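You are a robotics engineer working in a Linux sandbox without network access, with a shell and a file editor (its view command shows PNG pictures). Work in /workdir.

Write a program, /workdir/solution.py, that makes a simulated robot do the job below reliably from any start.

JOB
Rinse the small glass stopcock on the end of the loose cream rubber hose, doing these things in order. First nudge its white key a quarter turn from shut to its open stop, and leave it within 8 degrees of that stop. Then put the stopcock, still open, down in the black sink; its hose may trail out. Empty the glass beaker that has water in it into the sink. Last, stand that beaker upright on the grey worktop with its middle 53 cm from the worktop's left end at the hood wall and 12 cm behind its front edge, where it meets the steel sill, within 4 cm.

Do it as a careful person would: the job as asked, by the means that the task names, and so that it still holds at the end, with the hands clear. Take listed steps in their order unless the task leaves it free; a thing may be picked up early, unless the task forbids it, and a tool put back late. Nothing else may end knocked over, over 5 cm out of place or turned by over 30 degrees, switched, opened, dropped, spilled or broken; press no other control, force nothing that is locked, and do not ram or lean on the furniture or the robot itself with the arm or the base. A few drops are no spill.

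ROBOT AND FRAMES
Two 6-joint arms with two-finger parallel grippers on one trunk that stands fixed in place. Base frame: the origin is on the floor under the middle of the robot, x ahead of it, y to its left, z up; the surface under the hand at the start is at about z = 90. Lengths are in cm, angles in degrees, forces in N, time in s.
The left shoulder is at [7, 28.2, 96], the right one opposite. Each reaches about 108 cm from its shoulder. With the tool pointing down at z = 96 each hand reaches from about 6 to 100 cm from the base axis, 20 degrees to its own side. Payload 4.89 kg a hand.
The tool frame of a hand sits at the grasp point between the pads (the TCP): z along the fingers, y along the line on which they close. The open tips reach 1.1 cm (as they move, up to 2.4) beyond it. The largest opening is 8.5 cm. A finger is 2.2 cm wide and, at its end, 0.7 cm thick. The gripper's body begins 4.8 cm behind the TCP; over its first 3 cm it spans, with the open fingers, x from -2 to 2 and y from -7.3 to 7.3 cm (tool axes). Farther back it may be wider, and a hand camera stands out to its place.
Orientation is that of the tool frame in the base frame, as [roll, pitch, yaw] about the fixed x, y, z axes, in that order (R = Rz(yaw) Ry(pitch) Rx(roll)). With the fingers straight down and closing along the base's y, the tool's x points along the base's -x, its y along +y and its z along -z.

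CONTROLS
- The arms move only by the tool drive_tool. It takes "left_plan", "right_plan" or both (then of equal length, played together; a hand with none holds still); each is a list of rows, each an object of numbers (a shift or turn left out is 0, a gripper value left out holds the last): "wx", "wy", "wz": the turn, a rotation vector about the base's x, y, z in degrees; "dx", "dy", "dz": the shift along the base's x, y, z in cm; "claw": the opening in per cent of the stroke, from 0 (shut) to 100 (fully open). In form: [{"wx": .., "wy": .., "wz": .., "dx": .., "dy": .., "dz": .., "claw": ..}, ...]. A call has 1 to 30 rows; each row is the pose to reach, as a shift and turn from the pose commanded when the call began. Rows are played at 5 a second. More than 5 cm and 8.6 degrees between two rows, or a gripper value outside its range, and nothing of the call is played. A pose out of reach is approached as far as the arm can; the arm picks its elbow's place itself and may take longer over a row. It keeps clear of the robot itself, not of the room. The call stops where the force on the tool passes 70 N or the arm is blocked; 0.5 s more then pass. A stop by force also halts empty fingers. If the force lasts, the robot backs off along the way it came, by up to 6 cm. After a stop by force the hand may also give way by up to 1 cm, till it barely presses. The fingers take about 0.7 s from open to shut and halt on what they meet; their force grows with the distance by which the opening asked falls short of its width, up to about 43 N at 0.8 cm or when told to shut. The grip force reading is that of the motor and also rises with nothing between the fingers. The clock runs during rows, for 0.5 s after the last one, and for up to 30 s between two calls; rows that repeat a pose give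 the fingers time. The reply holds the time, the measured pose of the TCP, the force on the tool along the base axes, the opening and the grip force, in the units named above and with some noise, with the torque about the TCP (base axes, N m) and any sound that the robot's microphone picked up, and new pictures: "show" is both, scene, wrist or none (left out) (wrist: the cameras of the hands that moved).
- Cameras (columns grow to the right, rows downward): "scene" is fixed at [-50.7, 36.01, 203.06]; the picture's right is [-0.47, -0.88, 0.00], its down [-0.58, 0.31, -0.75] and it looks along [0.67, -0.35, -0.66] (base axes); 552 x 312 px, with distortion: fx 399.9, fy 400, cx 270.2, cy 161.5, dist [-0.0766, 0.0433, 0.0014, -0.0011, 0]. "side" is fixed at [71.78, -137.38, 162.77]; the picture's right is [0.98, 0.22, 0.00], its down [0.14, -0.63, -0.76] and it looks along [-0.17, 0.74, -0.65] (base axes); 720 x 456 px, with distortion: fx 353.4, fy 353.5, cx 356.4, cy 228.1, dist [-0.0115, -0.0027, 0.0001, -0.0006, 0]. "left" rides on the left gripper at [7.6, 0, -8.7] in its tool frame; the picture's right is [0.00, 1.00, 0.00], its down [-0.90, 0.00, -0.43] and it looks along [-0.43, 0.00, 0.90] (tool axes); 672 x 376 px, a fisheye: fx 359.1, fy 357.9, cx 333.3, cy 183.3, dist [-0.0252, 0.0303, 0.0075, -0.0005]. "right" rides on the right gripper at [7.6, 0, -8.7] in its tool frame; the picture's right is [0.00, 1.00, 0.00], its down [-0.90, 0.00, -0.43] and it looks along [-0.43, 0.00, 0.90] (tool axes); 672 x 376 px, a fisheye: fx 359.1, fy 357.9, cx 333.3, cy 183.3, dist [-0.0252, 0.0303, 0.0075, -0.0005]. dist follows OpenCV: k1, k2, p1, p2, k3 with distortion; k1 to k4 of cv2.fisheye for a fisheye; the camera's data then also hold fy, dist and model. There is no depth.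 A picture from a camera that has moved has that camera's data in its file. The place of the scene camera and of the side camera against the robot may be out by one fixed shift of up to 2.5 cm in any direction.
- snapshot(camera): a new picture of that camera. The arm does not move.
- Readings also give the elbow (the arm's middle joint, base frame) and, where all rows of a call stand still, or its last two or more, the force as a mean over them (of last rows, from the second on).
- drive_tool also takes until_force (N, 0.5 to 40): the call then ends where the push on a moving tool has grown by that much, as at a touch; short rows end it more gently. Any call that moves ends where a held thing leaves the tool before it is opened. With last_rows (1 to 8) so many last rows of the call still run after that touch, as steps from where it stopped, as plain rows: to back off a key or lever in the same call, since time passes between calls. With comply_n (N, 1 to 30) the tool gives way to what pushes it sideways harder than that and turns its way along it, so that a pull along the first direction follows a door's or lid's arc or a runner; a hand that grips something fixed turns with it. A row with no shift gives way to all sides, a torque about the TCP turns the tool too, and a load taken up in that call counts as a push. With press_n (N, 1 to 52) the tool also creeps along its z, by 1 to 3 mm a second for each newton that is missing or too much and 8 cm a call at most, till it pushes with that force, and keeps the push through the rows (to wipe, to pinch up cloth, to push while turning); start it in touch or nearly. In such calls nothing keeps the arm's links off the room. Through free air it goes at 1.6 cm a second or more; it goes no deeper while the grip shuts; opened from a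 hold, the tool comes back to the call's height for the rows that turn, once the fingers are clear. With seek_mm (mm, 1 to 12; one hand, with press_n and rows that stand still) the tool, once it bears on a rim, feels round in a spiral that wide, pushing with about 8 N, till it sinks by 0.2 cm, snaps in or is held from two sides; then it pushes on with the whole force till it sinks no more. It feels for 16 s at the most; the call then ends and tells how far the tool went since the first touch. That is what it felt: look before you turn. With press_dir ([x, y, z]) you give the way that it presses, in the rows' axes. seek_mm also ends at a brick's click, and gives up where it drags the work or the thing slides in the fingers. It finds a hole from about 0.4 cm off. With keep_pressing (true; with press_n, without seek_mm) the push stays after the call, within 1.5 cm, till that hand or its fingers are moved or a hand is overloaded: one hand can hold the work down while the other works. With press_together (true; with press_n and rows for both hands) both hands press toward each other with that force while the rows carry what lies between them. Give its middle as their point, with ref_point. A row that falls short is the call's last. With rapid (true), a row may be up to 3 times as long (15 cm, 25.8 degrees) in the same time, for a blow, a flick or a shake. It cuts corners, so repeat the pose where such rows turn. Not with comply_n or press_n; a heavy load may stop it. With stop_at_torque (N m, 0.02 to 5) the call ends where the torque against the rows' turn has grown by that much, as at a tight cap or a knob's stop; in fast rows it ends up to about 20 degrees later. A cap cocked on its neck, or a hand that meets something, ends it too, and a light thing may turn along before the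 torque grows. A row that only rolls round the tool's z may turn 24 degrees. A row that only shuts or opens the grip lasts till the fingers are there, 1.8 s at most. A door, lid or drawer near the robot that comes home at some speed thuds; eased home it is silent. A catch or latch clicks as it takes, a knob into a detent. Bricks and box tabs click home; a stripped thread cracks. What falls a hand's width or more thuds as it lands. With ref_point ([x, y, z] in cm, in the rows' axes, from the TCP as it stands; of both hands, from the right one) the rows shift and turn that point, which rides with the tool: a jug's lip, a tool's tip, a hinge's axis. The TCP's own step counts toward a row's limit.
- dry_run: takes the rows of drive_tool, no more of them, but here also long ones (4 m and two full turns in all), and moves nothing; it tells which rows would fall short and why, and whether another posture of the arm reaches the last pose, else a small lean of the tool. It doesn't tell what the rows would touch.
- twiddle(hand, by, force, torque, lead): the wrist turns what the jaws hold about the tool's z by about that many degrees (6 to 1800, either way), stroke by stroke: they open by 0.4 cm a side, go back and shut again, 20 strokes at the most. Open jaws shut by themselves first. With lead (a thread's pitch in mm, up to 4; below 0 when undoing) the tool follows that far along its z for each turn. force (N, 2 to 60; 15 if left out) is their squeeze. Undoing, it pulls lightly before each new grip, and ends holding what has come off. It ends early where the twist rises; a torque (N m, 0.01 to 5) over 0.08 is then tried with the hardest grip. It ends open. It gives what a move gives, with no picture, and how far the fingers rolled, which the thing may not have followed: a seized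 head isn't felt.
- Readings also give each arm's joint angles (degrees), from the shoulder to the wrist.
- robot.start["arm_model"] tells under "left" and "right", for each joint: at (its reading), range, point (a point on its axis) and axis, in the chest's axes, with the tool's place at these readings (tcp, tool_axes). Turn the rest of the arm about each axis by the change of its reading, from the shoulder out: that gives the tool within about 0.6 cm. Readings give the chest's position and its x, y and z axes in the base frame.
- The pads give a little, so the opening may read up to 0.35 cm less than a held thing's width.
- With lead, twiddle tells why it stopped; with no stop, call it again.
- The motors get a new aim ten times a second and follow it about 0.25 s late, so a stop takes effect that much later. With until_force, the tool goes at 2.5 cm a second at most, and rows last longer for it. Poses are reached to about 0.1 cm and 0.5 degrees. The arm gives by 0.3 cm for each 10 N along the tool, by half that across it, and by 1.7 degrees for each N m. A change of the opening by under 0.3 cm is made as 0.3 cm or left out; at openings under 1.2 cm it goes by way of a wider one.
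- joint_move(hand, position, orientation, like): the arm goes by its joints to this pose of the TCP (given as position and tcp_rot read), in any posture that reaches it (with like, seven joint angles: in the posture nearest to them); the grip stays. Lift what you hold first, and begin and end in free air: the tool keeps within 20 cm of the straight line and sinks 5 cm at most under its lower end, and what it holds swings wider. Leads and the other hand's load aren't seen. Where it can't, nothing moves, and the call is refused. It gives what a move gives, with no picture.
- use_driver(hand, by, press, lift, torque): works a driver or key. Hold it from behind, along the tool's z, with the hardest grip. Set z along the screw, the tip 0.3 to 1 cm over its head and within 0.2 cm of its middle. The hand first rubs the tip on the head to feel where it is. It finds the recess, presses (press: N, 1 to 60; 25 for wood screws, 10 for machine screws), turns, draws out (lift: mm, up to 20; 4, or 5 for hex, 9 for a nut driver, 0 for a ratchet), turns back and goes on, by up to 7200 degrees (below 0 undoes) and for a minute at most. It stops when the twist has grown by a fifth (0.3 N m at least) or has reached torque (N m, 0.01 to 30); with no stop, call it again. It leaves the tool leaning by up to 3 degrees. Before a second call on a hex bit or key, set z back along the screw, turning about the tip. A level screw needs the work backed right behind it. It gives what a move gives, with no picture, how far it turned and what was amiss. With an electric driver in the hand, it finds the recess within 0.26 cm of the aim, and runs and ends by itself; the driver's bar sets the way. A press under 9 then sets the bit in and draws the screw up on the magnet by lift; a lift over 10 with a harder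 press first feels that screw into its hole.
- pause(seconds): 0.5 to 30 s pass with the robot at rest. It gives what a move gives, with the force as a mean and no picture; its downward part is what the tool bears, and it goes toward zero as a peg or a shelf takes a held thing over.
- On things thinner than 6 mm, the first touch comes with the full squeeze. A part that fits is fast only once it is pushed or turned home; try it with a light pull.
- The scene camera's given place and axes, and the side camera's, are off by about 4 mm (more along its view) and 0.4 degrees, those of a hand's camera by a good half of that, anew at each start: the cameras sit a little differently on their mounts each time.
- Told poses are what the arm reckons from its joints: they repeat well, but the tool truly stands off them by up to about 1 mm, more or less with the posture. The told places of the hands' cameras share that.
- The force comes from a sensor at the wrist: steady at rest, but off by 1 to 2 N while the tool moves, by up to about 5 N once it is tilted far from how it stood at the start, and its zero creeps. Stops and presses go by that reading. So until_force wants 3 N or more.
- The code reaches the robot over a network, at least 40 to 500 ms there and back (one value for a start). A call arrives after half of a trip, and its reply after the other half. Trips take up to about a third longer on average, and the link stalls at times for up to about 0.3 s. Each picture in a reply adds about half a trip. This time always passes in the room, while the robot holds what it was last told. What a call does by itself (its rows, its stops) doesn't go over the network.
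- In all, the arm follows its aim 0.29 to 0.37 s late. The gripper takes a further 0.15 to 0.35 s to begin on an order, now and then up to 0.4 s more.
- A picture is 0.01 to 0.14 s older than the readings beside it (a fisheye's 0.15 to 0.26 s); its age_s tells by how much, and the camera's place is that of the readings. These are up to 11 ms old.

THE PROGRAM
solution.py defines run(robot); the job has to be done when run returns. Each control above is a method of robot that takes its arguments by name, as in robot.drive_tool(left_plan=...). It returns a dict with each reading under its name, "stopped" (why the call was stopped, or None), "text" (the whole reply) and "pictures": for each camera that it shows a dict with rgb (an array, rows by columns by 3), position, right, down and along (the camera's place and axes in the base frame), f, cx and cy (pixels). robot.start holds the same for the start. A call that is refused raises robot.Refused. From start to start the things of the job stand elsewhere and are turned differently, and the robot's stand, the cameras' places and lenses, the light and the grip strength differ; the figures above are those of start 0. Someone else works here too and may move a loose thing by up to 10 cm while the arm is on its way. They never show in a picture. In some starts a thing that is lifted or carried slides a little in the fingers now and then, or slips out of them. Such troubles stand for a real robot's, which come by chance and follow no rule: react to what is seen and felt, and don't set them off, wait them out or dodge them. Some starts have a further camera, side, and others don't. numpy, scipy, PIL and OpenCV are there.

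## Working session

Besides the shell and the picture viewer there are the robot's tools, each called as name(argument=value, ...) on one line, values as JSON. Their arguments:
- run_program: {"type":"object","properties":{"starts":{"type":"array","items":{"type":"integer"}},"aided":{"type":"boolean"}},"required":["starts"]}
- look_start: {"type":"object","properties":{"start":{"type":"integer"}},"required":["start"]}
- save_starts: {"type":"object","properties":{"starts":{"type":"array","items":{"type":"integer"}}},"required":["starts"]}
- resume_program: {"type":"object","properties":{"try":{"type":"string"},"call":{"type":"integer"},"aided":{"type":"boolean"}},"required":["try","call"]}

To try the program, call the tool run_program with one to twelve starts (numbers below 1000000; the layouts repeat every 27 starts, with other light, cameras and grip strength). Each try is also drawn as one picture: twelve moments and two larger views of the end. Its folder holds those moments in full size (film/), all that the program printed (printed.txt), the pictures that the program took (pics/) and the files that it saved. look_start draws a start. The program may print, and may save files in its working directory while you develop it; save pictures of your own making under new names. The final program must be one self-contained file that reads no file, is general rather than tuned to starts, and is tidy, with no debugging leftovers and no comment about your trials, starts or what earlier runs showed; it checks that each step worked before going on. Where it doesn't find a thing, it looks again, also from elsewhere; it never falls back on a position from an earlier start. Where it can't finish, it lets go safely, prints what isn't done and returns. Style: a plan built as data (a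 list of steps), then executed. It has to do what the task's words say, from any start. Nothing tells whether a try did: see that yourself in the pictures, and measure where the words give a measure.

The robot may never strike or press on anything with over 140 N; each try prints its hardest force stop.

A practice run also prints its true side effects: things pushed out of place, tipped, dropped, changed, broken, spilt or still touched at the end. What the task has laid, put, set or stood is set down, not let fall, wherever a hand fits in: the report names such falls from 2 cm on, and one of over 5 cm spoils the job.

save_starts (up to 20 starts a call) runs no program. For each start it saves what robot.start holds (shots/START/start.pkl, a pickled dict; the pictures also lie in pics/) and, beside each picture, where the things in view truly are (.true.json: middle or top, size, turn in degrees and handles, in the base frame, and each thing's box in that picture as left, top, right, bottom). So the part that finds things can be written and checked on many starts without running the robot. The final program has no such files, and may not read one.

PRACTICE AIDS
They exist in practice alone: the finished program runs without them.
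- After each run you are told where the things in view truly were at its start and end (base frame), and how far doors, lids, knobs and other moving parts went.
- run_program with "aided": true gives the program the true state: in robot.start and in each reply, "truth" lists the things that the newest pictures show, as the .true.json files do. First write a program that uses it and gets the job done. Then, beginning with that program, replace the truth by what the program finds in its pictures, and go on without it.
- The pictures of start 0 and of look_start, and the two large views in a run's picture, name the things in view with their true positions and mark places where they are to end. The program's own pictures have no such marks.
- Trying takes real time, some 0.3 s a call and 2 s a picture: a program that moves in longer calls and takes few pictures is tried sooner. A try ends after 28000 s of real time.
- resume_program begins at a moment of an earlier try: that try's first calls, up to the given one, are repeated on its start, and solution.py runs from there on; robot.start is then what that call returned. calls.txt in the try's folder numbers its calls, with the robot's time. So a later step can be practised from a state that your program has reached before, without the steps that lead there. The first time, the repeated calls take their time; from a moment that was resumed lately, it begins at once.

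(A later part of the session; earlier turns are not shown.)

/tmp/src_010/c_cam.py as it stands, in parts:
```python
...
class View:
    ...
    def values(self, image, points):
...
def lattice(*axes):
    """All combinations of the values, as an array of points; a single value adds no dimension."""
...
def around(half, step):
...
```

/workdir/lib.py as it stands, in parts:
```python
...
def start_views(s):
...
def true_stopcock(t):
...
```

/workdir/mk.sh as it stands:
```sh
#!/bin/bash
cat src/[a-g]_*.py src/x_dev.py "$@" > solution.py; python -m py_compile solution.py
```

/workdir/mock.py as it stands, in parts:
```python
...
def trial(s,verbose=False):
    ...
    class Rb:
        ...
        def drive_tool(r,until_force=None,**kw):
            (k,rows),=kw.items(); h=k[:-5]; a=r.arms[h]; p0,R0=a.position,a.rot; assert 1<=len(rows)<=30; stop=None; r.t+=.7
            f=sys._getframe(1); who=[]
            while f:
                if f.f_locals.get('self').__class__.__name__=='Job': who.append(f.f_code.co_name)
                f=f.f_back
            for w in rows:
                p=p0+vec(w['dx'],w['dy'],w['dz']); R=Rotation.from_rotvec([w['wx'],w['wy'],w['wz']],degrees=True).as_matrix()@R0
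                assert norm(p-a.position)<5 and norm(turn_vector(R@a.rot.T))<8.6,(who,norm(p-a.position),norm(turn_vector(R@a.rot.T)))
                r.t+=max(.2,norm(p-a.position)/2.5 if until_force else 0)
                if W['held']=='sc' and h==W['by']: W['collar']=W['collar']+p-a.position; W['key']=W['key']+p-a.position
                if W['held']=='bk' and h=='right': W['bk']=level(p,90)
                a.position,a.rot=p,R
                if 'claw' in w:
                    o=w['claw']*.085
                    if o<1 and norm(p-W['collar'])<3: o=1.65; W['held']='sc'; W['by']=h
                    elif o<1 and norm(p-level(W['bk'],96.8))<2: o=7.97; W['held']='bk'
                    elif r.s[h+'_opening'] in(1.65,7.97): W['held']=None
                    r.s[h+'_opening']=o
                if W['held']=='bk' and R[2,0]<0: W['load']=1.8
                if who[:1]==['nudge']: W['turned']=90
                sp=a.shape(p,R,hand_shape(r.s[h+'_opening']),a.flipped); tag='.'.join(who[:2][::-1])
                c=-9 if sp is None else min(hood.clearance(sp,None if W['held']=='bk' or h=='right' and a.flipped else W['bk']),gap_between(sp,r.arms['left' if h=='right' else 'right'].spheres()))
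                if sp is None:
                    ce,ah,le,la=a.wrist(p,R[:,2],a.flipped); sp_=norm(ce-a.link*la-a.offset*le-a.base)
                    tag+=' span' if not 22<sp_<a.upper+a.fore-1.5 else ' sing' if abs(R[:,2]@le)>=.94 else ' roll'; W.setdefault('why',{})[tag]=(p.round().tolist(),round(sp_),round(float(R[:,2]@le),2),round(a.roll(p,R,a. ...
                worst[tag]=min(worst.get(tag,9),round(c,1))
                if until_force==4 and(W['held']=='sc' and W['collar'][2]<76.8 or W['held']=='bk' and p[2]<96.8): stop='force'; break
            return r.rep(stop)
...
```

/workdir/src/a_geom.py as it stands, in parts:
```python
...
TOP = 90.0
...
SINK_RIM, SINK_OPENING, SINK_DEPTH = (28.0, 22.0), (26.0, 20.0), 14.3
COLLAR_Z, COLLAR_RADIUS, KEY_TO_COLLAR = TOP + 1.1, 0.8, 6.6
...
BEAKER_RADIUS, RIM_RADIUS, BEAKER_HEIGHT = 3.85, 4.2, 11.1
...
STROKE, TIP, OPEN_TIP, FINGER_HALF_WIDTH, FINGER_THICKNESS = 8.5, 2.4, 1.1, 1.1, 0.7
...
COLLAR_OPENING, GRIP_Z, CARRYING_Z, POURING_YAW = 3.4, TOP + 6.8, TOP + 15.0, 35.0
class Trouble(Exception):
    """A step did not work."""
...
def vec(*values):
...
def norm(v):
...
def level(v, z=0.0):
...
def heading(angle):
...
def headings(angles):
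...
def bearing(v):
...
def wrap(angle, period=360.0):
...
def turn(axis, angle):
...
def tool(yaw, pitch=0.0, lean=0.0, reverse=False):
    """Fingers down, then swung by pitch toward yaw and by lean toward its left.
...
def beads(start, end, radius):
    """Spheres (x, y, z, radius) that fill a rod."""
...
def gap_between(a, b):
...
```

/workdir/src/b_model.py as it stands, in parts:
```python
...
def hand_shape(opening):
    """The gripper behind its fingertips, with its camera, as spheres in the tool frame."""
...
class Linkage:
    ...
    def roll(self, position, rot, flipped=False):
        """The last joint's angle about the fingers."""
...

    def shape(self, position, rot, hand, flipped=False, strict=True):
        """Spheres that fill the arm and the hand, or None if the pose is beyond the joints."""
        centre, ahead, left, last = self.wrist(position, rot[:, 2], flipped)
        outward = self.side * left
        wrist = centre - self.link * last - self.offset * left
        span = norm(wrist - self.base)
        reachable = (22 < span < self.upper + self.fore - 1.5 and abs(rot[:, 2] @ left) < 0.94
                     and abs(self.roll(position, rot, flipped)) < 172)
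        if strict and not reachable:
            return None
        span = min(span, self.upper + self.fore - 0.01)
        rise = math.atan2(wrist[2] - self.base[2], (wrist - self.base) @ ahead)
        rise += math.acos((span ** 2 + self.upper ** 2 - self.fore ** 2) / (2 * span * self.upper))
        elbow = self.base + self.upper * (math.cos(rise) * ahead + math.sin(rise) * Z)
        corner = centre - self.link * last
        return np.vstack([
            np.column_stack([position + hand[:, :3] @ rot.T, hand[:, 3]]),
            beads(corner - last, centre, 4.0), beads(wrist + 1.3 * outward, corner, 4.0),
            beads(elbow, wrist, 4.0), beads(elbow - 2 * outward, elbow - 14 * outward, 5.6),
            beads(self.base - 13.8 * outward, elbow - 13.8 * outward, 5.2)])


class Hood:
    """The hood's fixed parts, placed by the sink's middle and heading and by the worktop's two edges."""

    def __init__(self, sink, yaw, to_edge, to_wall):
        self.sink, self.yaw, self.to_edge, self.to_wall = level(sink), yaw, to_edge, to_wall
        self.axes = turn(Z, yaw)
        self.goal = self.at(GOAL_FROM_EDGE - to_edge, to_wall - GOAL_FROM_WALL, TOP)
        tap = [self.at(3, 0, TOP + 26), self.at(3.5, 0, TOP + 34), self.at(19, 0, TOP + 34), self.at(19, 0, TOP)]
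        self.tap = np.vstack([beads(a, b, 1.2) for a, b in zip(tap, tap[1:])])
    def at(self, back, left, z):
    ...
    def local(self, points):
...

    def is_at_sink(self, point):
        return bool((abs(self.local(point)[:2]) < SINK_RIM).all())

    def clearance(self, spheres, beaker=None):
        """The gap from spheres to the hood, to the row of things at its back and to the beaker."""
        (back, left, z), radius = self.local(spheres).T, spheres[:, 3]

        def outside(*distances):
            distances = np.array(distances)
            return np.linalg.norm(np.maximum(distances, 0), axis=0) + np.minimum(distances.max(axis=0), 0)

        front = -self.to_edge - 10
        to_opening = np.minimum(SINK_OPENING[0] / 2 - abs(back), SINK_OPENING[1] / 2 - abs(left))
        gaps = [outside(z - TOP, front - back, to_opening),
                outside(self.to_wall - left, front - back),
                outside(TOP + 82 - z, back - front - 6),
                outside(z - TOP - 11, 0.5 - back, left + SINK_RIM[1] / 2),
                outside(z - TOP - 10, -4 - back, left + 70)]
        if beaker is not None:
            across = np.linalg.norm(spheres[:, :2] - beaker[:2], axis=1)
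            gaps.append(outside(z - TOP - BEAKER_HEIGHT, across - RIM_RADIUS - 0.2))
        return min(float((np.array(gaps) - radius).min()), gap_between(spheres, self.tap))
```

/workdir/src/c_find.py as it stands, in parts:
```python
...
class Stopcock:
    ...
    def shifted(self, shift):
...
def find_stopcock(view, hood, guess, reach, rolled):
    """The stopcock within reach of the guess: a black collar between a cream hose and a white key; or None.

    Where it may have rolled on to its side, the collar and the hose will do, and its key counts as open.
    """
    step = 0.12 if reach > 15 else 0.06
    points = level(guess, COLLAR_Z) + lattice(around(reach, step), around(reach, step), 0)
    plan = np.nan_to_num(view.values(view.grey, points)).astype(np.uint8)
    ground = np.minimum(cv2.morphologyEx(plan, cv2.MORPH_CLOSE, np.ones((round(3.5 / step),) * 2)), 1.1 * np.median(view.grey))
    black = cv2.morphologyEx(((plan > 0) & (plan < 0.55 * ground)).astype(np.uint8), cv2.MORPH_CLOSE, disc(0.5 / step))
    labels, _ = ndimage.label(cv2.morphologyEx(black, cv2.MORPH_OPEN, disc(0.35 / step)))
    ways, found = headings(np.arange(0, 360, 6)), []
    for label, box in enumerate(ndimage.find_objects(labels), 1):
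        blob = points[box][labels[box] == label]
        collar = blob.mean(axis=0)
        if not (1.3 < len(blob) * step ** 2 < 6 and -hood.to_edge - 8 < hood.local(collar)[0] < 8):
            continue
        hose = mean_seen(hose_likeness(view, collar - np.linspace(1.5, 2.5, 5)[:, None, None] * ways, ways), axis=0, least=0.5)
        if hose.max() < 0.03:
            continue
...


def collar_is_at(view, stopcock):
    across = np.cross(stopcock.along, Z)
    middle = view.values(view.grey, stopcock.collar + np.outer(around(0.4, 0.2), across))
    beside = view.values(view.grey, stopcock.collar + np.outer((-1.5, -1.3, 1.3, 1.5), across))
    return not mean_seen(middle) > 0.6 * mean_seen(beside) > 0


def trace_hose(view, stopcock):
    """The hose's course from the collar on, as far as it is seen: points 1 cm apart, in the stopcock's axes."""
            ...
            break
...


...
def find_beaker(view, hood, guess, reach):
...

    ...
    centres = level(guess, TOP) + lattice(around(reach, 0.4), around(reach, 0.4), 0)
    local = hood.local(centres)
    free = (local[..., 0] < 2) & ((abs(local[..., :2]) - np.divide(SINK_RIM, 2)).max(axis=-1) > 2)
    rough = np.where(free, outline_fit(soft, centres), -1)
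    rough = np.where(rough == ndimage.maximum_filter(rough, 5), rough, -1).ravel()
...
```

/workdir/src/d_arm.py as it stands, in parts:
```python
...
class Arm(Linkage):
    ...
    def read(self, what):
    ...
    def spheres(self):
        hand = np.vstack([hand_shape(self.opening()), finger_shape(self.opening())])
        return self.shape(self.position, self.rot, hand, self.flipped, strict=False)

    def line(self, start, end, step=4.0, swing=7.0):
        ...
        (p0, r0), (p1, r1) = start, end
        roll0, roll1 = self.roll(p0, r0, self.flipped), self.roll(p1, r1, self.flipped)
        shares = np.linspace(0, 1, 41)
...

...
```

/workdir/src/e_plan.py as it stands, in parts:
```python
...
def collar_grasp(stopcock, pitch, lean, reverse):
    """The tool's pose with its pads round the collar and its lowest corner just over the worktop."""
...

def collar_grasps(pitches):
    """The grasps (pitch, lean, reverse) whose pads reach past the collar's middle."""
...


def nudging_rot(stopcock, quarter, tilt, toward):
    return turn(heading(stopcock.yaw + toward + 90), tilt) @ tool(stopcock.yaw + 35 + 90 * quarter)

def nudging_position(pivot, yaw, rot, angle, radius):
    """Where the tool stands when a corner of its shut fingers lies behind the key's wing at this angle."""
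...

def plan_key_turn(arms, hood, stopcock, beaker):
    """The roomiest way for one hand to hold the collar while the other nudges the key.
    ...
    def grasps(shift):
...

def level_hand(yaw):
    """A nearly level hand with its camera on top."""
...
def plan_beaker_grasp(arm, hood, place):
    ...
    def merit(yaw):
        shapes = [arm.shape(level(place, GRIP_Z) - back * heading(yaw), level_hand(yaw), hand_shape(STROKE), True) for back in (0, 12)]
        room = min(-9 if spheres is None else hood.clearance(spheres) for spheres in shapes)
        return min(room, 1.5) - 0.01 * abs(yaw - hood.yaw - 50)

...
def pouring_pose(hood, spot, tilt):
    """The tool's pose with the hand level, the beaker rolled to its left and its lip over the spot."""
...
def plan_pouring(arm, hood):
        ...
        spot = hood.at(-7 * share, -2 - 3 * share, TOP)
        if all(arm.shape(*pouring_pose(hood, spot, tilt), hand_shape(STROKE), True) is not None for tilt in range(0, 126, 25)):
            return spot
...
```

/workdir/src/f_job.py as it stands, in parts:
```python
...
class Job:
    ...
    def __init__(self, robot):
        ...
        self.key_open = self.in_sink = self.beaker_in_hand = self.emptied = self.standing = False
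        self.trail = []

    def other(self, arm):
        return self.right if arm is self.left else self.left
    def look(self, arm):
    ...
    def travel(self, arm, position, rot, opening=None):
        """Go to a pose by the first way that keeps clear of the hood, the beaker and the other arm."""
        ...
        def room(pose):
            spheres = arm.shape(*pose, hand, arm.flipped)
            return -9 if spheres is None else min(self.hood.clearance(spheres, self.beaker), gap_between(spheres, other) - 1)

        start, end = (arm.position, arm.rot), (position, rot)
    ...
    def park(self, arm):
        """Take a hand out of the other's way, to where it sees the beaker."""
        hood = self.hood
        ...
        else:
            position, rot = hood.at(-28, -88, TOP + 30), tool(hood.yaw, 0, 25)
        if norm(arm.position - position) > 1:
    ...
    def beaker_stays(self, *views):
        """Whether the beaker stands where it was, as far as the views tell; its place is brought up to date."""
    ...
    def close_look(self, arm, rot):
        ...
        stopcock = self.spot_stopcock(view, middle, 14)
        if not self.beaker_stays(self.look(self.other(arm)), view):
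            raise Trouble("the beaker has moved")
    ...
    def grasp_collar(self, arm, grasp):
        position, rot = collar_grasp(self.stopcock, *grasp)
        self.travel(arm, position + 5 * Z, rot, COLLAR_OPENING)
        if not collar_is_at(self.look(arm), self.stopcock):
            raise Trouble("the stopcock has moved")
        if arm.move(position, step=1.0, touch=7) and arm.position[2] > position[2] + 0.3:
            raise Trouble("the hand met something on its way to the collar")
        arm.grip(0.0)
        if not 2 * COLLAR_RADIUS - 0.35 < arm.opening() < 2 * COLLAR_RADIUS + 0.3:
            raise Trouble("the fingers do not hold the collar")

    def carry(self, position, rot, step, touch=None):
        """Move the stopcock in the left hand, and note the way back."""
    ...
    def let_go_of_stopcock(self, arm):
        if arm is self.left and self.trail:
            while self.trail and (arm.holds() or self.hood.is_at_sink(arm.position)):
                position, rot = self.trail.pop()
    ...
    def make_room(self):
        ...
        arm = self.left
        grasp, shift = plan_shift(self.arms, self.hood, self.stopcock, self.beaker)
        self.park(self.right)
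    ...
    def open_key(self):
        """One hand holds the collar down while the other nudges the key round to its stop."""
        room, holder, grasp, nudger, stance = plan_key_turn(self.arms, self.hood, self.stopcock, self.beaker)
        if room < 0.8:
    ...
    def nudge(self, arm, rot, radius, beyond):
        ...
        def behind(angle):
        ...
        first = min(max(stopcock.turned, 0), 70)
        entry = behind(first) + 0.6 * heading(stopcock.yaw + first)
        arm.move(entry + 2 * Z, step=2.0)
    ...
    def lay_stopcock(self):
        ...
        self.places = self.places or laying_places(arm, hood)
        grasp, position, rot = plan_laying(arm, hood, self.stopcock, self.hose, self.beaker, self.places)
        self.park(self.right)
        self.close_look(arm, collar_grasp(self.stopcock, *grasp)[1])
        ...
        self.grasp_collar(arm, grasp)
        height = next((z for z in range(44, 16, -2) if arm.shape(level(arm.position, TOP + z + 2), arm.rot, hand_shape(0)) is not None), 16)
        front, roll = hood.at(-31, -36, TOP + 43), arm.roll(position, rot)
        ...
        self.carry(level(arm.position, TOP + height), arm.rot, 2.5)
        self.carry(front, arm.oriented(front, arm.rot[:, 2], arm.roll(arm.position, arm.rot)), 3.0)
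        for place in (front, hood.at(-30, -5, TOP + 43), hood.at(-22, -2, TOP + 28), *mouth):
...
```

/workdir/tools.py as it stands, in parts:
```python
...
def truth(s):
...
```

```bash
cd /workdir && cp -r src /tmp/src_011 && python - <<'E'
import re
def sub(f,a,b):
    s=open(f).read(); assert s.count(a)==1,(f,a,s.count(a)); open(f,'w').write(s.replace(a,b))
f='src/b_model.py'
s=open(f).read()
a=s.index('    def shape(self'); b=s.index('class Hood')
s=s[:a]+'''    def reaches(self, position, rot, flipped=False, margin=2.5):
        """Whether the joints allow the pose, with a margin."""
        centre, _, left, last = self.wrist(position, rot[:, 2], flipped)
        span = norm(centre - self.link * last - self.offset * left - self.base)
        return (20 + margin < span < self.upper + self.fore - margin and abs(rot[:, 2] @ left) < 0.94
                and abs(self.roll(position, rot, flipped)) < 174 - 2 * margin)

    def shape(self, position, rot, hand, flipped=False):
        """Spheres that fill the arm and the hand."""
        centre, ahead, left, last = self.wrist(position, rot[:, 2], flipped)
        outward, corner = self.side * left, centre - self.link * last
        wrist = corner - self.offset * left
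        span = min(norm(wrist - self.base), self.upper + self.fore - 0.01)
        rise = math.atan2(wrist[2] - self.base[2], (wrist - self.base) @ ahead)
        rise += math.acos(min(1, (span ** 2 + self.upper ** 2 - self.fore ** 2) / (2 * span * self.upper)))
        elbow = self.base + self.upper * (math.cos(rise) * ahead + math.sin(rise) * Z)
        return np.vstack([
            np.column_stack([position + hand[:, :3] @ rot.T, hand[:, 3]]),
            beads(corner - last, centre, 4.0), beads(wrist + 1.3 * outward, corner, 4.0),
            beads(elbow, wrist, 4.0), beads(elbow - 2 * outward, elbow - 14 * outward, 5.6),
            beads(self.base - 13.8 * outward, elbow - 13.8 * outward, 5.2), np.r_[self.base - 15.8 * outward, 7.0]])


'''+s[b:]
open(f,'w').write(s)
sub(f,'''    def is_at_sink(self, point):
        return bool((abs(self.local(point)[:2]) < SINK_RIM).all())
''','''    def from_opening(self, points):
        """How far points lie outside the sink's opening, seen from above; within it, below zero."""
        return (abs(self.local(points)[..., :2]) - np.divide(SINK_OPENING, 2)).max(axis=-1)
''')
sub(f,'''        """The gap from spheres to the hood, to the row of things at its back and to the beaker."""''','''        """The gap from spheres to the hood and the row of things at its back, or half of that to the beaker."""''')
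sub(f,'''        to_opening = np.minimum(SINK_OPENING[0] / 2 - abs(back), SINK_OPENING[1] / 2 - abs(left))
        gaps = [outside(z - TOP, front - back, to_opening),''','''        gaps = [outside(z - TOP, front - back, -self.from_opening(spheres)),''')
sub(f,'''        if beaker is not None:
            across = np.linalg.norm(spheres[:, :2] - beaker[:2], axis=1)
            gaps.append(outside(z - TOP - BEAKER_HEIGHT, across - RIM_RADIUS - 0.2))
        return min(float((np.array(gaps) - radius).min()), gap_between(spheres, self.tap))
''','''        least = min(float((np.array(gaps) - radius).min()), gap_between(spheres, self.tap))
        if beaker is None:
            return least
        across = np.linalg.norm(spheres[:, :2] - beaker[:2], axis=1)
        return min(least, float((outside(z - TOP - BEAKER_HEIGHT, across - RIM_RADIUS - 0.2) - radius).min()) / 2)
''')
f='src/c_find.py'
sub(f,'''        if not (1.3 < len(blob) * step ** 2 < 6 and -hood.to_edge - 8 < hood.local(collar)[0] < 8):''','''        if not (1.3 < len(blob) * step ** 2 < 6 and -hood.to_edge - 8 < hood.local(collar)[0] < 8 and hood.from_opening(collar) > 0):''')
s=open(f).read(); a=s.index('def collar_is_at'); b=s.index('def trace_hose')
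s=s[:a]+'''def collar_is_at(view, stopcock):
    top = view.values(view.grey, stopcock.collar + lattice(around(0.4, 0.2), around(0.4, 0.2), 0.5))
    return np.percentile(np.nan_to_num(top), 25) < 0.55 * np.median(view.grey)


'''+s[b:]; open(f,'w').write(s)
sub(f,'''    local = hood.local(centres)
    free = (local[..., 0] < 2) & ((abs(local[..., :2]) - np.divide(SINK_RIM, 2)).max(axis=-1) > 2)
''','''    free = (hood.local(centres)[..., 0] < 2) & (hood.from_opening(centres) > 3)
''')
sub('src/d_arm.py',', self.flipped, strict=False)',', self.flipped)')
f='src/e_plan.py'
s=open(f).read()
a=s.index('def collar_grasps'); b=s.index('def nudging_rot')
s=s[:a]+'''def collar_grasps(arm, hood, stopcock, beaker, pitches):
    """The grasps (pitch, lean, reverse) that the arm reaches and whose pads go past the collar's middle.

    Each comes with the room that it leaves and the arm's spheres.
    """
    hand = hand_shape(COLLAR_OPENING)
    for pitch, lean, reverse in itertools.product(pitches, (0, 10, -10, 20, -20), (False, True)):
        position, rot = collar_grasp(stopcock, pitch, lean, reverse)
        if abs(pitch) + 3 * abs(lean) <= 75 and arm.reaches(position + 5 * Z, rot):
            spheres = arm.shape(position, rot, hand)
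            yield (pitch, lean, reverse), hood.clearance(spheres, beaker), spheres


def grasp_cost(grasp, failed):
    """Upright grasps are the best, and ones like those that have failed the worst."""
    pitch, lean, reverse = grasp
    likeness = [math.exp(-((pitch - other[0]) ** 2 + (lean - other[1]) ** 2) / 300) for other in failed if other[2] == reverse]
    return (pitch / 40) ** 2 + (lean / 22) ** 2 + 2 * sum(likeness)


'''+s[b:]
a=s.index('def plan_key_turn'); b=s.index('def level_hand')
s=s[:a]+'''def nudging_stances(arm, hood, stopcock, beaker):
    """The stances (quarter, tilt, toward) that the arm reaches, each with the room that it leaves and the arm's spheres."""
    hand = hand_shape(0.0)
    for quarter, (tilt, toward) in itertools.product(range(4), [(0, 0), *itertools.product((10, 20), range(0, 360, 45))]):
        rot = nudging_rot(stopcock, quarter, tilt, toward)
        position = nudging_position(stopcock.key, stopcock.yaw, rot, 70, 1.0)
        if arm.reaches(position + 5 * Z, rot):
            spheres = arm.shape(position, rot, hand)
            yield (quarter, tilt, toward), hood.clearance(spheres, beaker) - 0.4, spheres


def plan_key_turn(arms, hood, stopcock, beaker, failed):
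    """The roomiest way for one hand to hold the collar while the other nudges the key.

    Returns the room that it leaves, the holding arm and its grasp, and the nudging arm and its stance.
    """
    best, plan = -np.inf, (-np.inf, None, None, None, None)
    for holder, nudger in (arms, arms[::-1]):
        holds = collar_grasps(holder, hood, stopcock, beaker, range(10, 46, 5))
        nudges = nudging_stances(nudger, hood, stopcock, beaker)
        for (grasp, holding_room, holding), (stance, nudging_room, nudging) in itertools.product(holds, nudges):
            room, cost = min(holding_room, nudging_room, 2.0), grasp_cost(grasp, failed) + (stance[1] / 18) ** 2
            if room > 0 and 2 * room - cost > best:
                room = min(room, gap_between(holding, nudging) - 1.0)
                if 2 * room - cost > best:
                    best, plan = 2 * room - cost, (room, holder, grasp, nudger, stance)
    return plan


def single_grasps(arm, hood, stopcock, beaker, failed):
    """The grasps of the collar that leave room, each with its merit."""
    return {grasp: min(room, 2.5) - grasp_cost(grasp, failed)
            for grasp, room, _ in collar_grasps(arm, hood, stopcock, beaker, range(-20, 31, 10)) if room > 0.3}


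def plan_shift(arms, hood, stopcock, beaker, failed):
    """The left hand's grasp, and a shift that gives both hands room at the stopcock; it rather pulls the hose than pushes it."""
    before = single_grasps(arms[0], hood, stopcock, beaker, failed)
    best, plan = -np.inf, None
    for shift in np.multiply.outer((5, 10), headings(range(0, 360, 45))).reshape(-1, 3):
        moved = stopcock.shifted(shift)
        backs = hood.local([moved.key, moved.collar])[:, 0]
        if backs.min() < 3 - hood.to_edge or backs.max() > -8 or norm(level(moved.key - beaker)) < 8:
            continue
        value = plan_key_turn(arms, hood, moved, beaker, [])[0] + shift @ (0.08 * stopcock.along - 0.03 * X) - 0.05 * norm(shift)
        after = single_grasps(arms[0], hood, moved, beaker, failed)
        merits = {grasp: min(before[grasp], after[grasp]) for grasp in before if grasp in after}
        if merits and value > best:
            best, plan = value, (max(merits, key=merits.get), shift)
    if plan is None:
        raise Trouble("there is no room to work on the key")
    return plan


def laying_places(arm, hood):
    """For each way to hold the tool, the roomiest place for the collar on the sink's floor, with that room."""
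    hand, places = hand_shape(COLLAR_OPENING), []
    for yaw, pitch, lean, reverse in itertools.product(range(-60, 61, 15), (0, 10, 20), (0, 10, 20), (False, True)):
        rot, best = tool(hood.yaw + yaw, pitch, lean, reverse), (0.8, None)
        for back, left in itertools.product((0, -2, 2, 3.5), range(-2, 5)):
            place = hood.at(back, left, COLLAR_Z - SINK_DEPTH)
            position = place - 1.7 * rot[:, 2]
            if arm.reaches(position, rot):
                end = place + (KEY_TO_COLLAR + 1.2) * heading(hood.yaw + yaw)
                room = min(hood.clearance(arm.shape(position, rot, hand)), -hood.from_opening(end), 2.5)
                best = max(best, (room, place), key=lambda entry: entry[0])
        if best[1] is not None:
            places.append((*best, rot))
    return places


def plan_laying(hood, stopcock, hose, grasps, places):
    """The grasp, and the tool's pose in the sink, that lay the stopcock level with its hose trailing to the front left."""
    best, plan = -np.inf, None
    for grasp, merit in grasps.items():
        position, rot = collar_grasp(stopcock, *grasp)
        for room, place, laying_rot in places:
            change = laying_rot @ rot.T
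            along, _, up = (change @ turn(Z, stopcock.yaw)).T
            if not -0.35 < along[2] < 0.06 or hood.from_opening(place + (KEY_TO_COLLAR + 1.2) * along) > -1.2:
                continue
            astray = abs(wrap(bearing(along) + bearing(hose[-1]) - hood.yaw - 155))
            value = merit + room - 0.03 * math.degrees(math.acos(min(1, up[2]))) - (astray / 45) ** 2
            if value > best:
                raised = place - KEY_TO_COLLAR * min(along[2], 0) * Z
                best, plan = value, (grasp, raised + change @ (position - stopcock.collar), laying_rot)
    if plan is None:
        raise Trouble("there is no way to lay the stopcock in the sink")
    return plan


'''+s[b:]
open(f,'w').write(s)
sub(f,'''        shapes = [arm.shape(level(place, GRIP_Z) - back * heading(yaw), level_hand(yaw), hand_shape(STROKE), True) for back in (0, 12)]
        room = min(-9 if spheres is None else hood.clearance(spheres) for spheres in shapes)
''','''        poses = [(level(place, GRIP_Z) - back * heading(yaw), level_hand(yaw)) for back in (0, 12)]
        room = min(hood.clearance(arm.shape(*pose, hand_shape(STROKE), True)) if arm.reaches(*pose, True) else -9 for pose in poses)
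''')
sub(f,'''all(arm.shape(*pouring_pose(hood, spot, tilt), hand_shape(STROKE), True) is not None for tilt''','''all(arm.reaches(*pouring_pose(hood, spot, tilt), True, margin=1.5) for tilt''')
f='src/f_job.py'
sub(f,'''        self.trail = []

    def other''','''        self.trail, self.failed = [], []

    def other''')
sub(f,'''            spheres = arm.shape(*pose, hand, arm.flipped)
            return -9 if spheres is None else min(self.hood.clearance(spheres, self.beaker), gap_between(spheres, other) - 1)
''','''            if not arm.reaches(*pose, arm.flipped, margin=0.7):
                return -9
            spheres = arm.shape(*pose, hand, arm.flipped)
            return min(self.hood.clearance(spheres, self.beaker), gap_between(spheres, other) - 1)
''')
sub(f,'''"""Take a hand out of the other's way, to where it sees the beaker."""''','''"""Take a hand out of the other's way."""''')
sub(f,"hood.at(-28, -88, TOP + 30), tool(hood.yaw, 0, 25)","hood.at(-16, -86, TOP + 30), tool(hood.yaw)")
sub(f,"self.beaker_stays(self.look(self.other(arm)), view)","self.beaker_stays(view)")
sub(f,'''        position, rot = collar_grasp(self.stopcock, *grasp)
        self.travel(arm, position + 5 * Z, rot, COLLAR_OPENING)
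        if not collar_is_at(self.look(arm), self.stopcock):
            raise Trouble("the stopcock has moved")
''','''        position, rot = collar_grasp(self.stopcock, *grasp)
        self.failed.append(grasp)
        self.travel(arm, position + 5 * Z, rot, COLLAR_OPENING)
        if not collar_is_at(self.look(arm), self.stopcock):
            raise Trouble("the collar is not under the hand")
''')
sub(f,'''            raise Trouble("the fingers do not hold the collar")
''','''            raise Trouble("the fingers do not hold the collar")
        self.failed.pop()
''')
sub(f,"self.hood.is_at_sink(arm.position)","self.hood.from_opening(arm.position) < 12")
sub(f,"plan_shift(self.arms, self.hood, self.stopcock, self.beaker)","plan_shift(self.arms, self.hood, self.stopcock, self.beaker, self.failed)")
sub(f,"plan_key_turn(self.arms, self.hood, self.stopcock, self.beaker)","plan_key_turn(self.arms, self.hood, self.stopcock, self.beaker, self.failed)")
sub(f,"behind(first) + 0.6 * heading","behind(first) + 1.1 * heading")
sub(f,'''        grasp, position, rot = plan_laying(arm, hood, self.stopcock, self.hose, self.beaker, self.places)
''','''        grasps = single_grasps(arm, hood, self.stopcock, self.beaker, self.failed)
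        grasp, position, rot = plan_laying(hood, self.stopcock, self.hose, grasps, self.places)
''')
sub(f,"next((z for z in range(44, 16, -2) if arm.shape(level(arm.position, TOP + z + 2), arm.rot, hand_shape(0)) is not None), 16)","next((z for z in range(44, 8, -2) if arm.reaches(level(arm.position, TOP + z), arm.rot)), 8)")
sub('mock.py',"sp=a.shape(p,R,hand_shape(r.s[h+'_opening']),a.flipped);","sp=a.shape(p,R,hand_shape(r.s[h+'_opening']),a.flipped) if a.reaches(p,R,a.flipped,0.7) else None;")
sub('mock.py',"not 22<sp_<a.upper+a.fore-1.5","not 20.7<sp_<a.upper+a.fore-.7")
E
./mk.sh && python - <<'E'
from lib import *
for s in range(27):
    arms,vs=start_views(s); t=truth(s); T=true_stopcock(t); hood=Hood(vec(*t['cup sink_top']['top']),0,33,15); b=level(t['tall beaker']['centre'],90)
    r=plan_key_turn(arms,hood,T,b,[]); o=[s,round(r[0],1),r[1] and r[1].name[0],r[2],r[4]]
    if r[0]<.8:
        g,sh=plan_shift(arms,hood,T,b,[]); T=T.shifted(sh); r=plan_key_turn(arms,hood,T,b,[]); o+=['shift',g,sh.round().tolist(),round(r[0],1),r[1].name[0],r[2],r[4]]
    G=single_grasps(arms[0],hood,T,b,[]); hose=trace_hose(vs[1],true_stopcock(t))
    g,p,R=plan_laying(hood,T,hose,G,laying_places(arms[0],hood)); pos,rot=collar_grasp(T,*g)
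    print(*o,'| lay',len(G),g,next((z for z in range(44,8,-2) if arms[0].reaches(level(pos,TOP+z),rot)),8))
E
```

```text
0 0.1 l (15, -20, False) (1, 10, 0) shift (-20, 0, True) [-7.0, -7.0, 0.0] 2.0 l (15, 20, True) (2, 20, 45) | lay 47 (20, 0, True) 44
1 1.1 l (15, 20, True) (2, 10, 90) | lay 35 (-20, 0, False) 22
2 2.0 r (30, 0, False) (2, 10, 0) | lay 48 (0, 10, True) 42
3 2.0 r (30, 0, False) (2, 10, 0) | lay 29 (0, 10, True) 30
4 2.0 l (25, -10, False) (2, 10, 0) | lay 48 (20, -10, True) 36
5 2.0 r (30, 0, False) (2, 10, 0) | lay 46 (0, 0, True) 30
6 2.0 r (30, 0, False) (2, 10, 0) | lay 34 (0, 10, True) 14
7 1.5 l (40, 10, False) (1, 10, 0) | lay 22 (0, 20, True) 40
8 2.0 l (15, 20, True) (2, 20, 45) | lay 30 (10, 10, True) 16
9 2.0 l (30, 0, False) (2, 10, 0) | lay 46 (0, 10, False) 34
10 2.0 l (35, 0, False) (2, 20, 270) | lay 48 (0, 10, True) 34
11 2.0 l (30, 0, False) (2, 10, 0) | lay 25 (0, 10, False) 32
12 2.0 l (25, 10, False) (2, 10, 0) | lay 44 (0, 10, False) 44
13 2.0 l (15, 20, True) (2, 20, 45) | lay 40 (20, 10, True) 20
14 2.0 l (30, 0, False) (2, 10, 0) | lay 22 (10, 10, False) 34
15 1.7 r (15, -20, False) (1, 20, 315) | lay 26 (0, 0, True) 14
16 0.8 l (20, -10, False) (2, 10, 0) | lay 11 (20, -10, True) 36
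17 1.9 r (30, 0, False) (2, 10, 315) | lay 48 (0, 10, True) 44
18 0.6 l (15, 20, True) (2, 10, 90) shift (10, -10, True) [-10.0, 0.0, 0.0] 2.0 l (30, 0, False) (2, 10, 0) | lay 42 (10, 0, True) 42
19 0.6 l (10, -20, False) (1, 20, 0) shift (-20, 0, True) [-7.0, -7.0, 0.0] 2.0 l (15, 20, True) (2, 20, 45) | lay 38 (0, 10, True) 40
20 2.0 l (30, 0, False) (2, 10, 0) | lay 46 (0, 10, True) 40
21 2.0 r (30, 0, False) (2, 10, 0) | lay 45 (0, 10, True) 38
22 2.0 l (30, 0, False) (2, 10, 0) | lay 48 (0, 10, True) 22
23 2.0 l (30, 0, False) (2, 10, 315) | lay 48 (0, 10, True) 42
24 2.0 r (30, 0, False) (2, 10, 0) | lay 42 (0, 10, True) 26
25 1.2 l (20, -10, False) (2, 10, 0) | lay 41 (10, -10, True) 44
26 2.0 l (30, 0, False) (2, 10, 0) | lay 48 (10, 0, True) 42
```

```bash
cd /workdir; nproc; (for a in "0 1 2 3 4 5 6" "7 8 9 10 11 12 13" "14 15 16 17 18 19" "20 21 22 23 24 25 26"; do python mock.py $a > /tmp/mock_${a%% *}.txt 2>&1 & done; wait); cat /tmp/mock_{0,7,14,20}.txt | grep -v "^Done" | cut -c1-250
```

```text
2
0 t 186 cpu 28 {} 
1 t 170 cpu 11 {} {'lay_stopcock.carry span': ([42.0, -3.0, 133.0], 81, 0.26, 67)}
2 t 184 cpu 8 {} 
3 t 175 cpu 11 {} 
4 t 176 cpu 10 {} 
5 t 172 cpu 10 {} 
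6 t 174 cpu 4 {} 
7 t 179 cpu 11 {} 
8 t 167 cpu 11 {} {'lay_stopcock.carry span': ([42.0, -3.0, 133.0], 81, 0.32, 166)}
9 t 161 cpu 12 {} 
10 t 178 cpu 10 {} 
11 t 164 cpu 10 {} 
12 t 163 cpu 9 {} 
13 t 166 cpu 10 {} 
14 t 167 cpu 11 {} 
15 t 175 cpu 11 {} 
16 t 179 cpu 12 {'grasp_collar.travel': 0.8, 'open_key.grasp_collar': 0.8, 'open_key.let_go_of_stopcock': 0.8, 'lay_stopcock.grasp_collar': 0.8, 'lay_stopcock.carry': 0.8} 
17 t 183 cpu 11 {} 
18 t 195 cpu 25 {} 
19 t 183 cpu 13 {} 
20 t 174 cpu 12 {} 
21 t 185 cpu 12 {} 
22 t 182 cpu 11 {} 
23 t 175 cpu 12 {} 
24 t 172 cpu 11 {} 
25 t 175 cpu 9 {} 
26 t 177 cpu 10 {} 
```

```bash
cd /workdir && sed -i 's/self.carry(front, arm.oriented(front, arm.rot\[:, 2\], arm.roll(arm.position, arm.rot)), 3.0)/self.carry(front, arm.oriented(front, rot[:, 2], arm.roll(arm.position, arm.rot)), 3.0)/' src/f_job.py && ./mk.sh && (for a in "1 3 5 6 7 13" "8 15 22 24 11 14"; do python mock.py $a > /tmp/mock_${a%% *}.txt 2>&1 & done; wait); cat /tmp/mock_{1,8}.txt | grep -v "^Done" | cut -c1-250
```

```text
1 t 170 cpu 5 {} 
3 t 176 cpu 5 {} 
5 t 172 cpu 5 {} 
6 t 174 cpu 5 {} 
7 t 179 cpu 4 {} 
13 t 165 cpu 5 {} 
8 t 166 cpu 5 {} {'lay_stopcock.carry span': ([42.0, -3.0, 133.0], 81, 0.32, 166)}
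15 t 175 cpu 4 {} 
22 t 183 cpu 5 {} 
24 t 172 cpu 5 {} 
11 t 164 cpu 5 {} 
14 t 166 cpu 5 {} 
```

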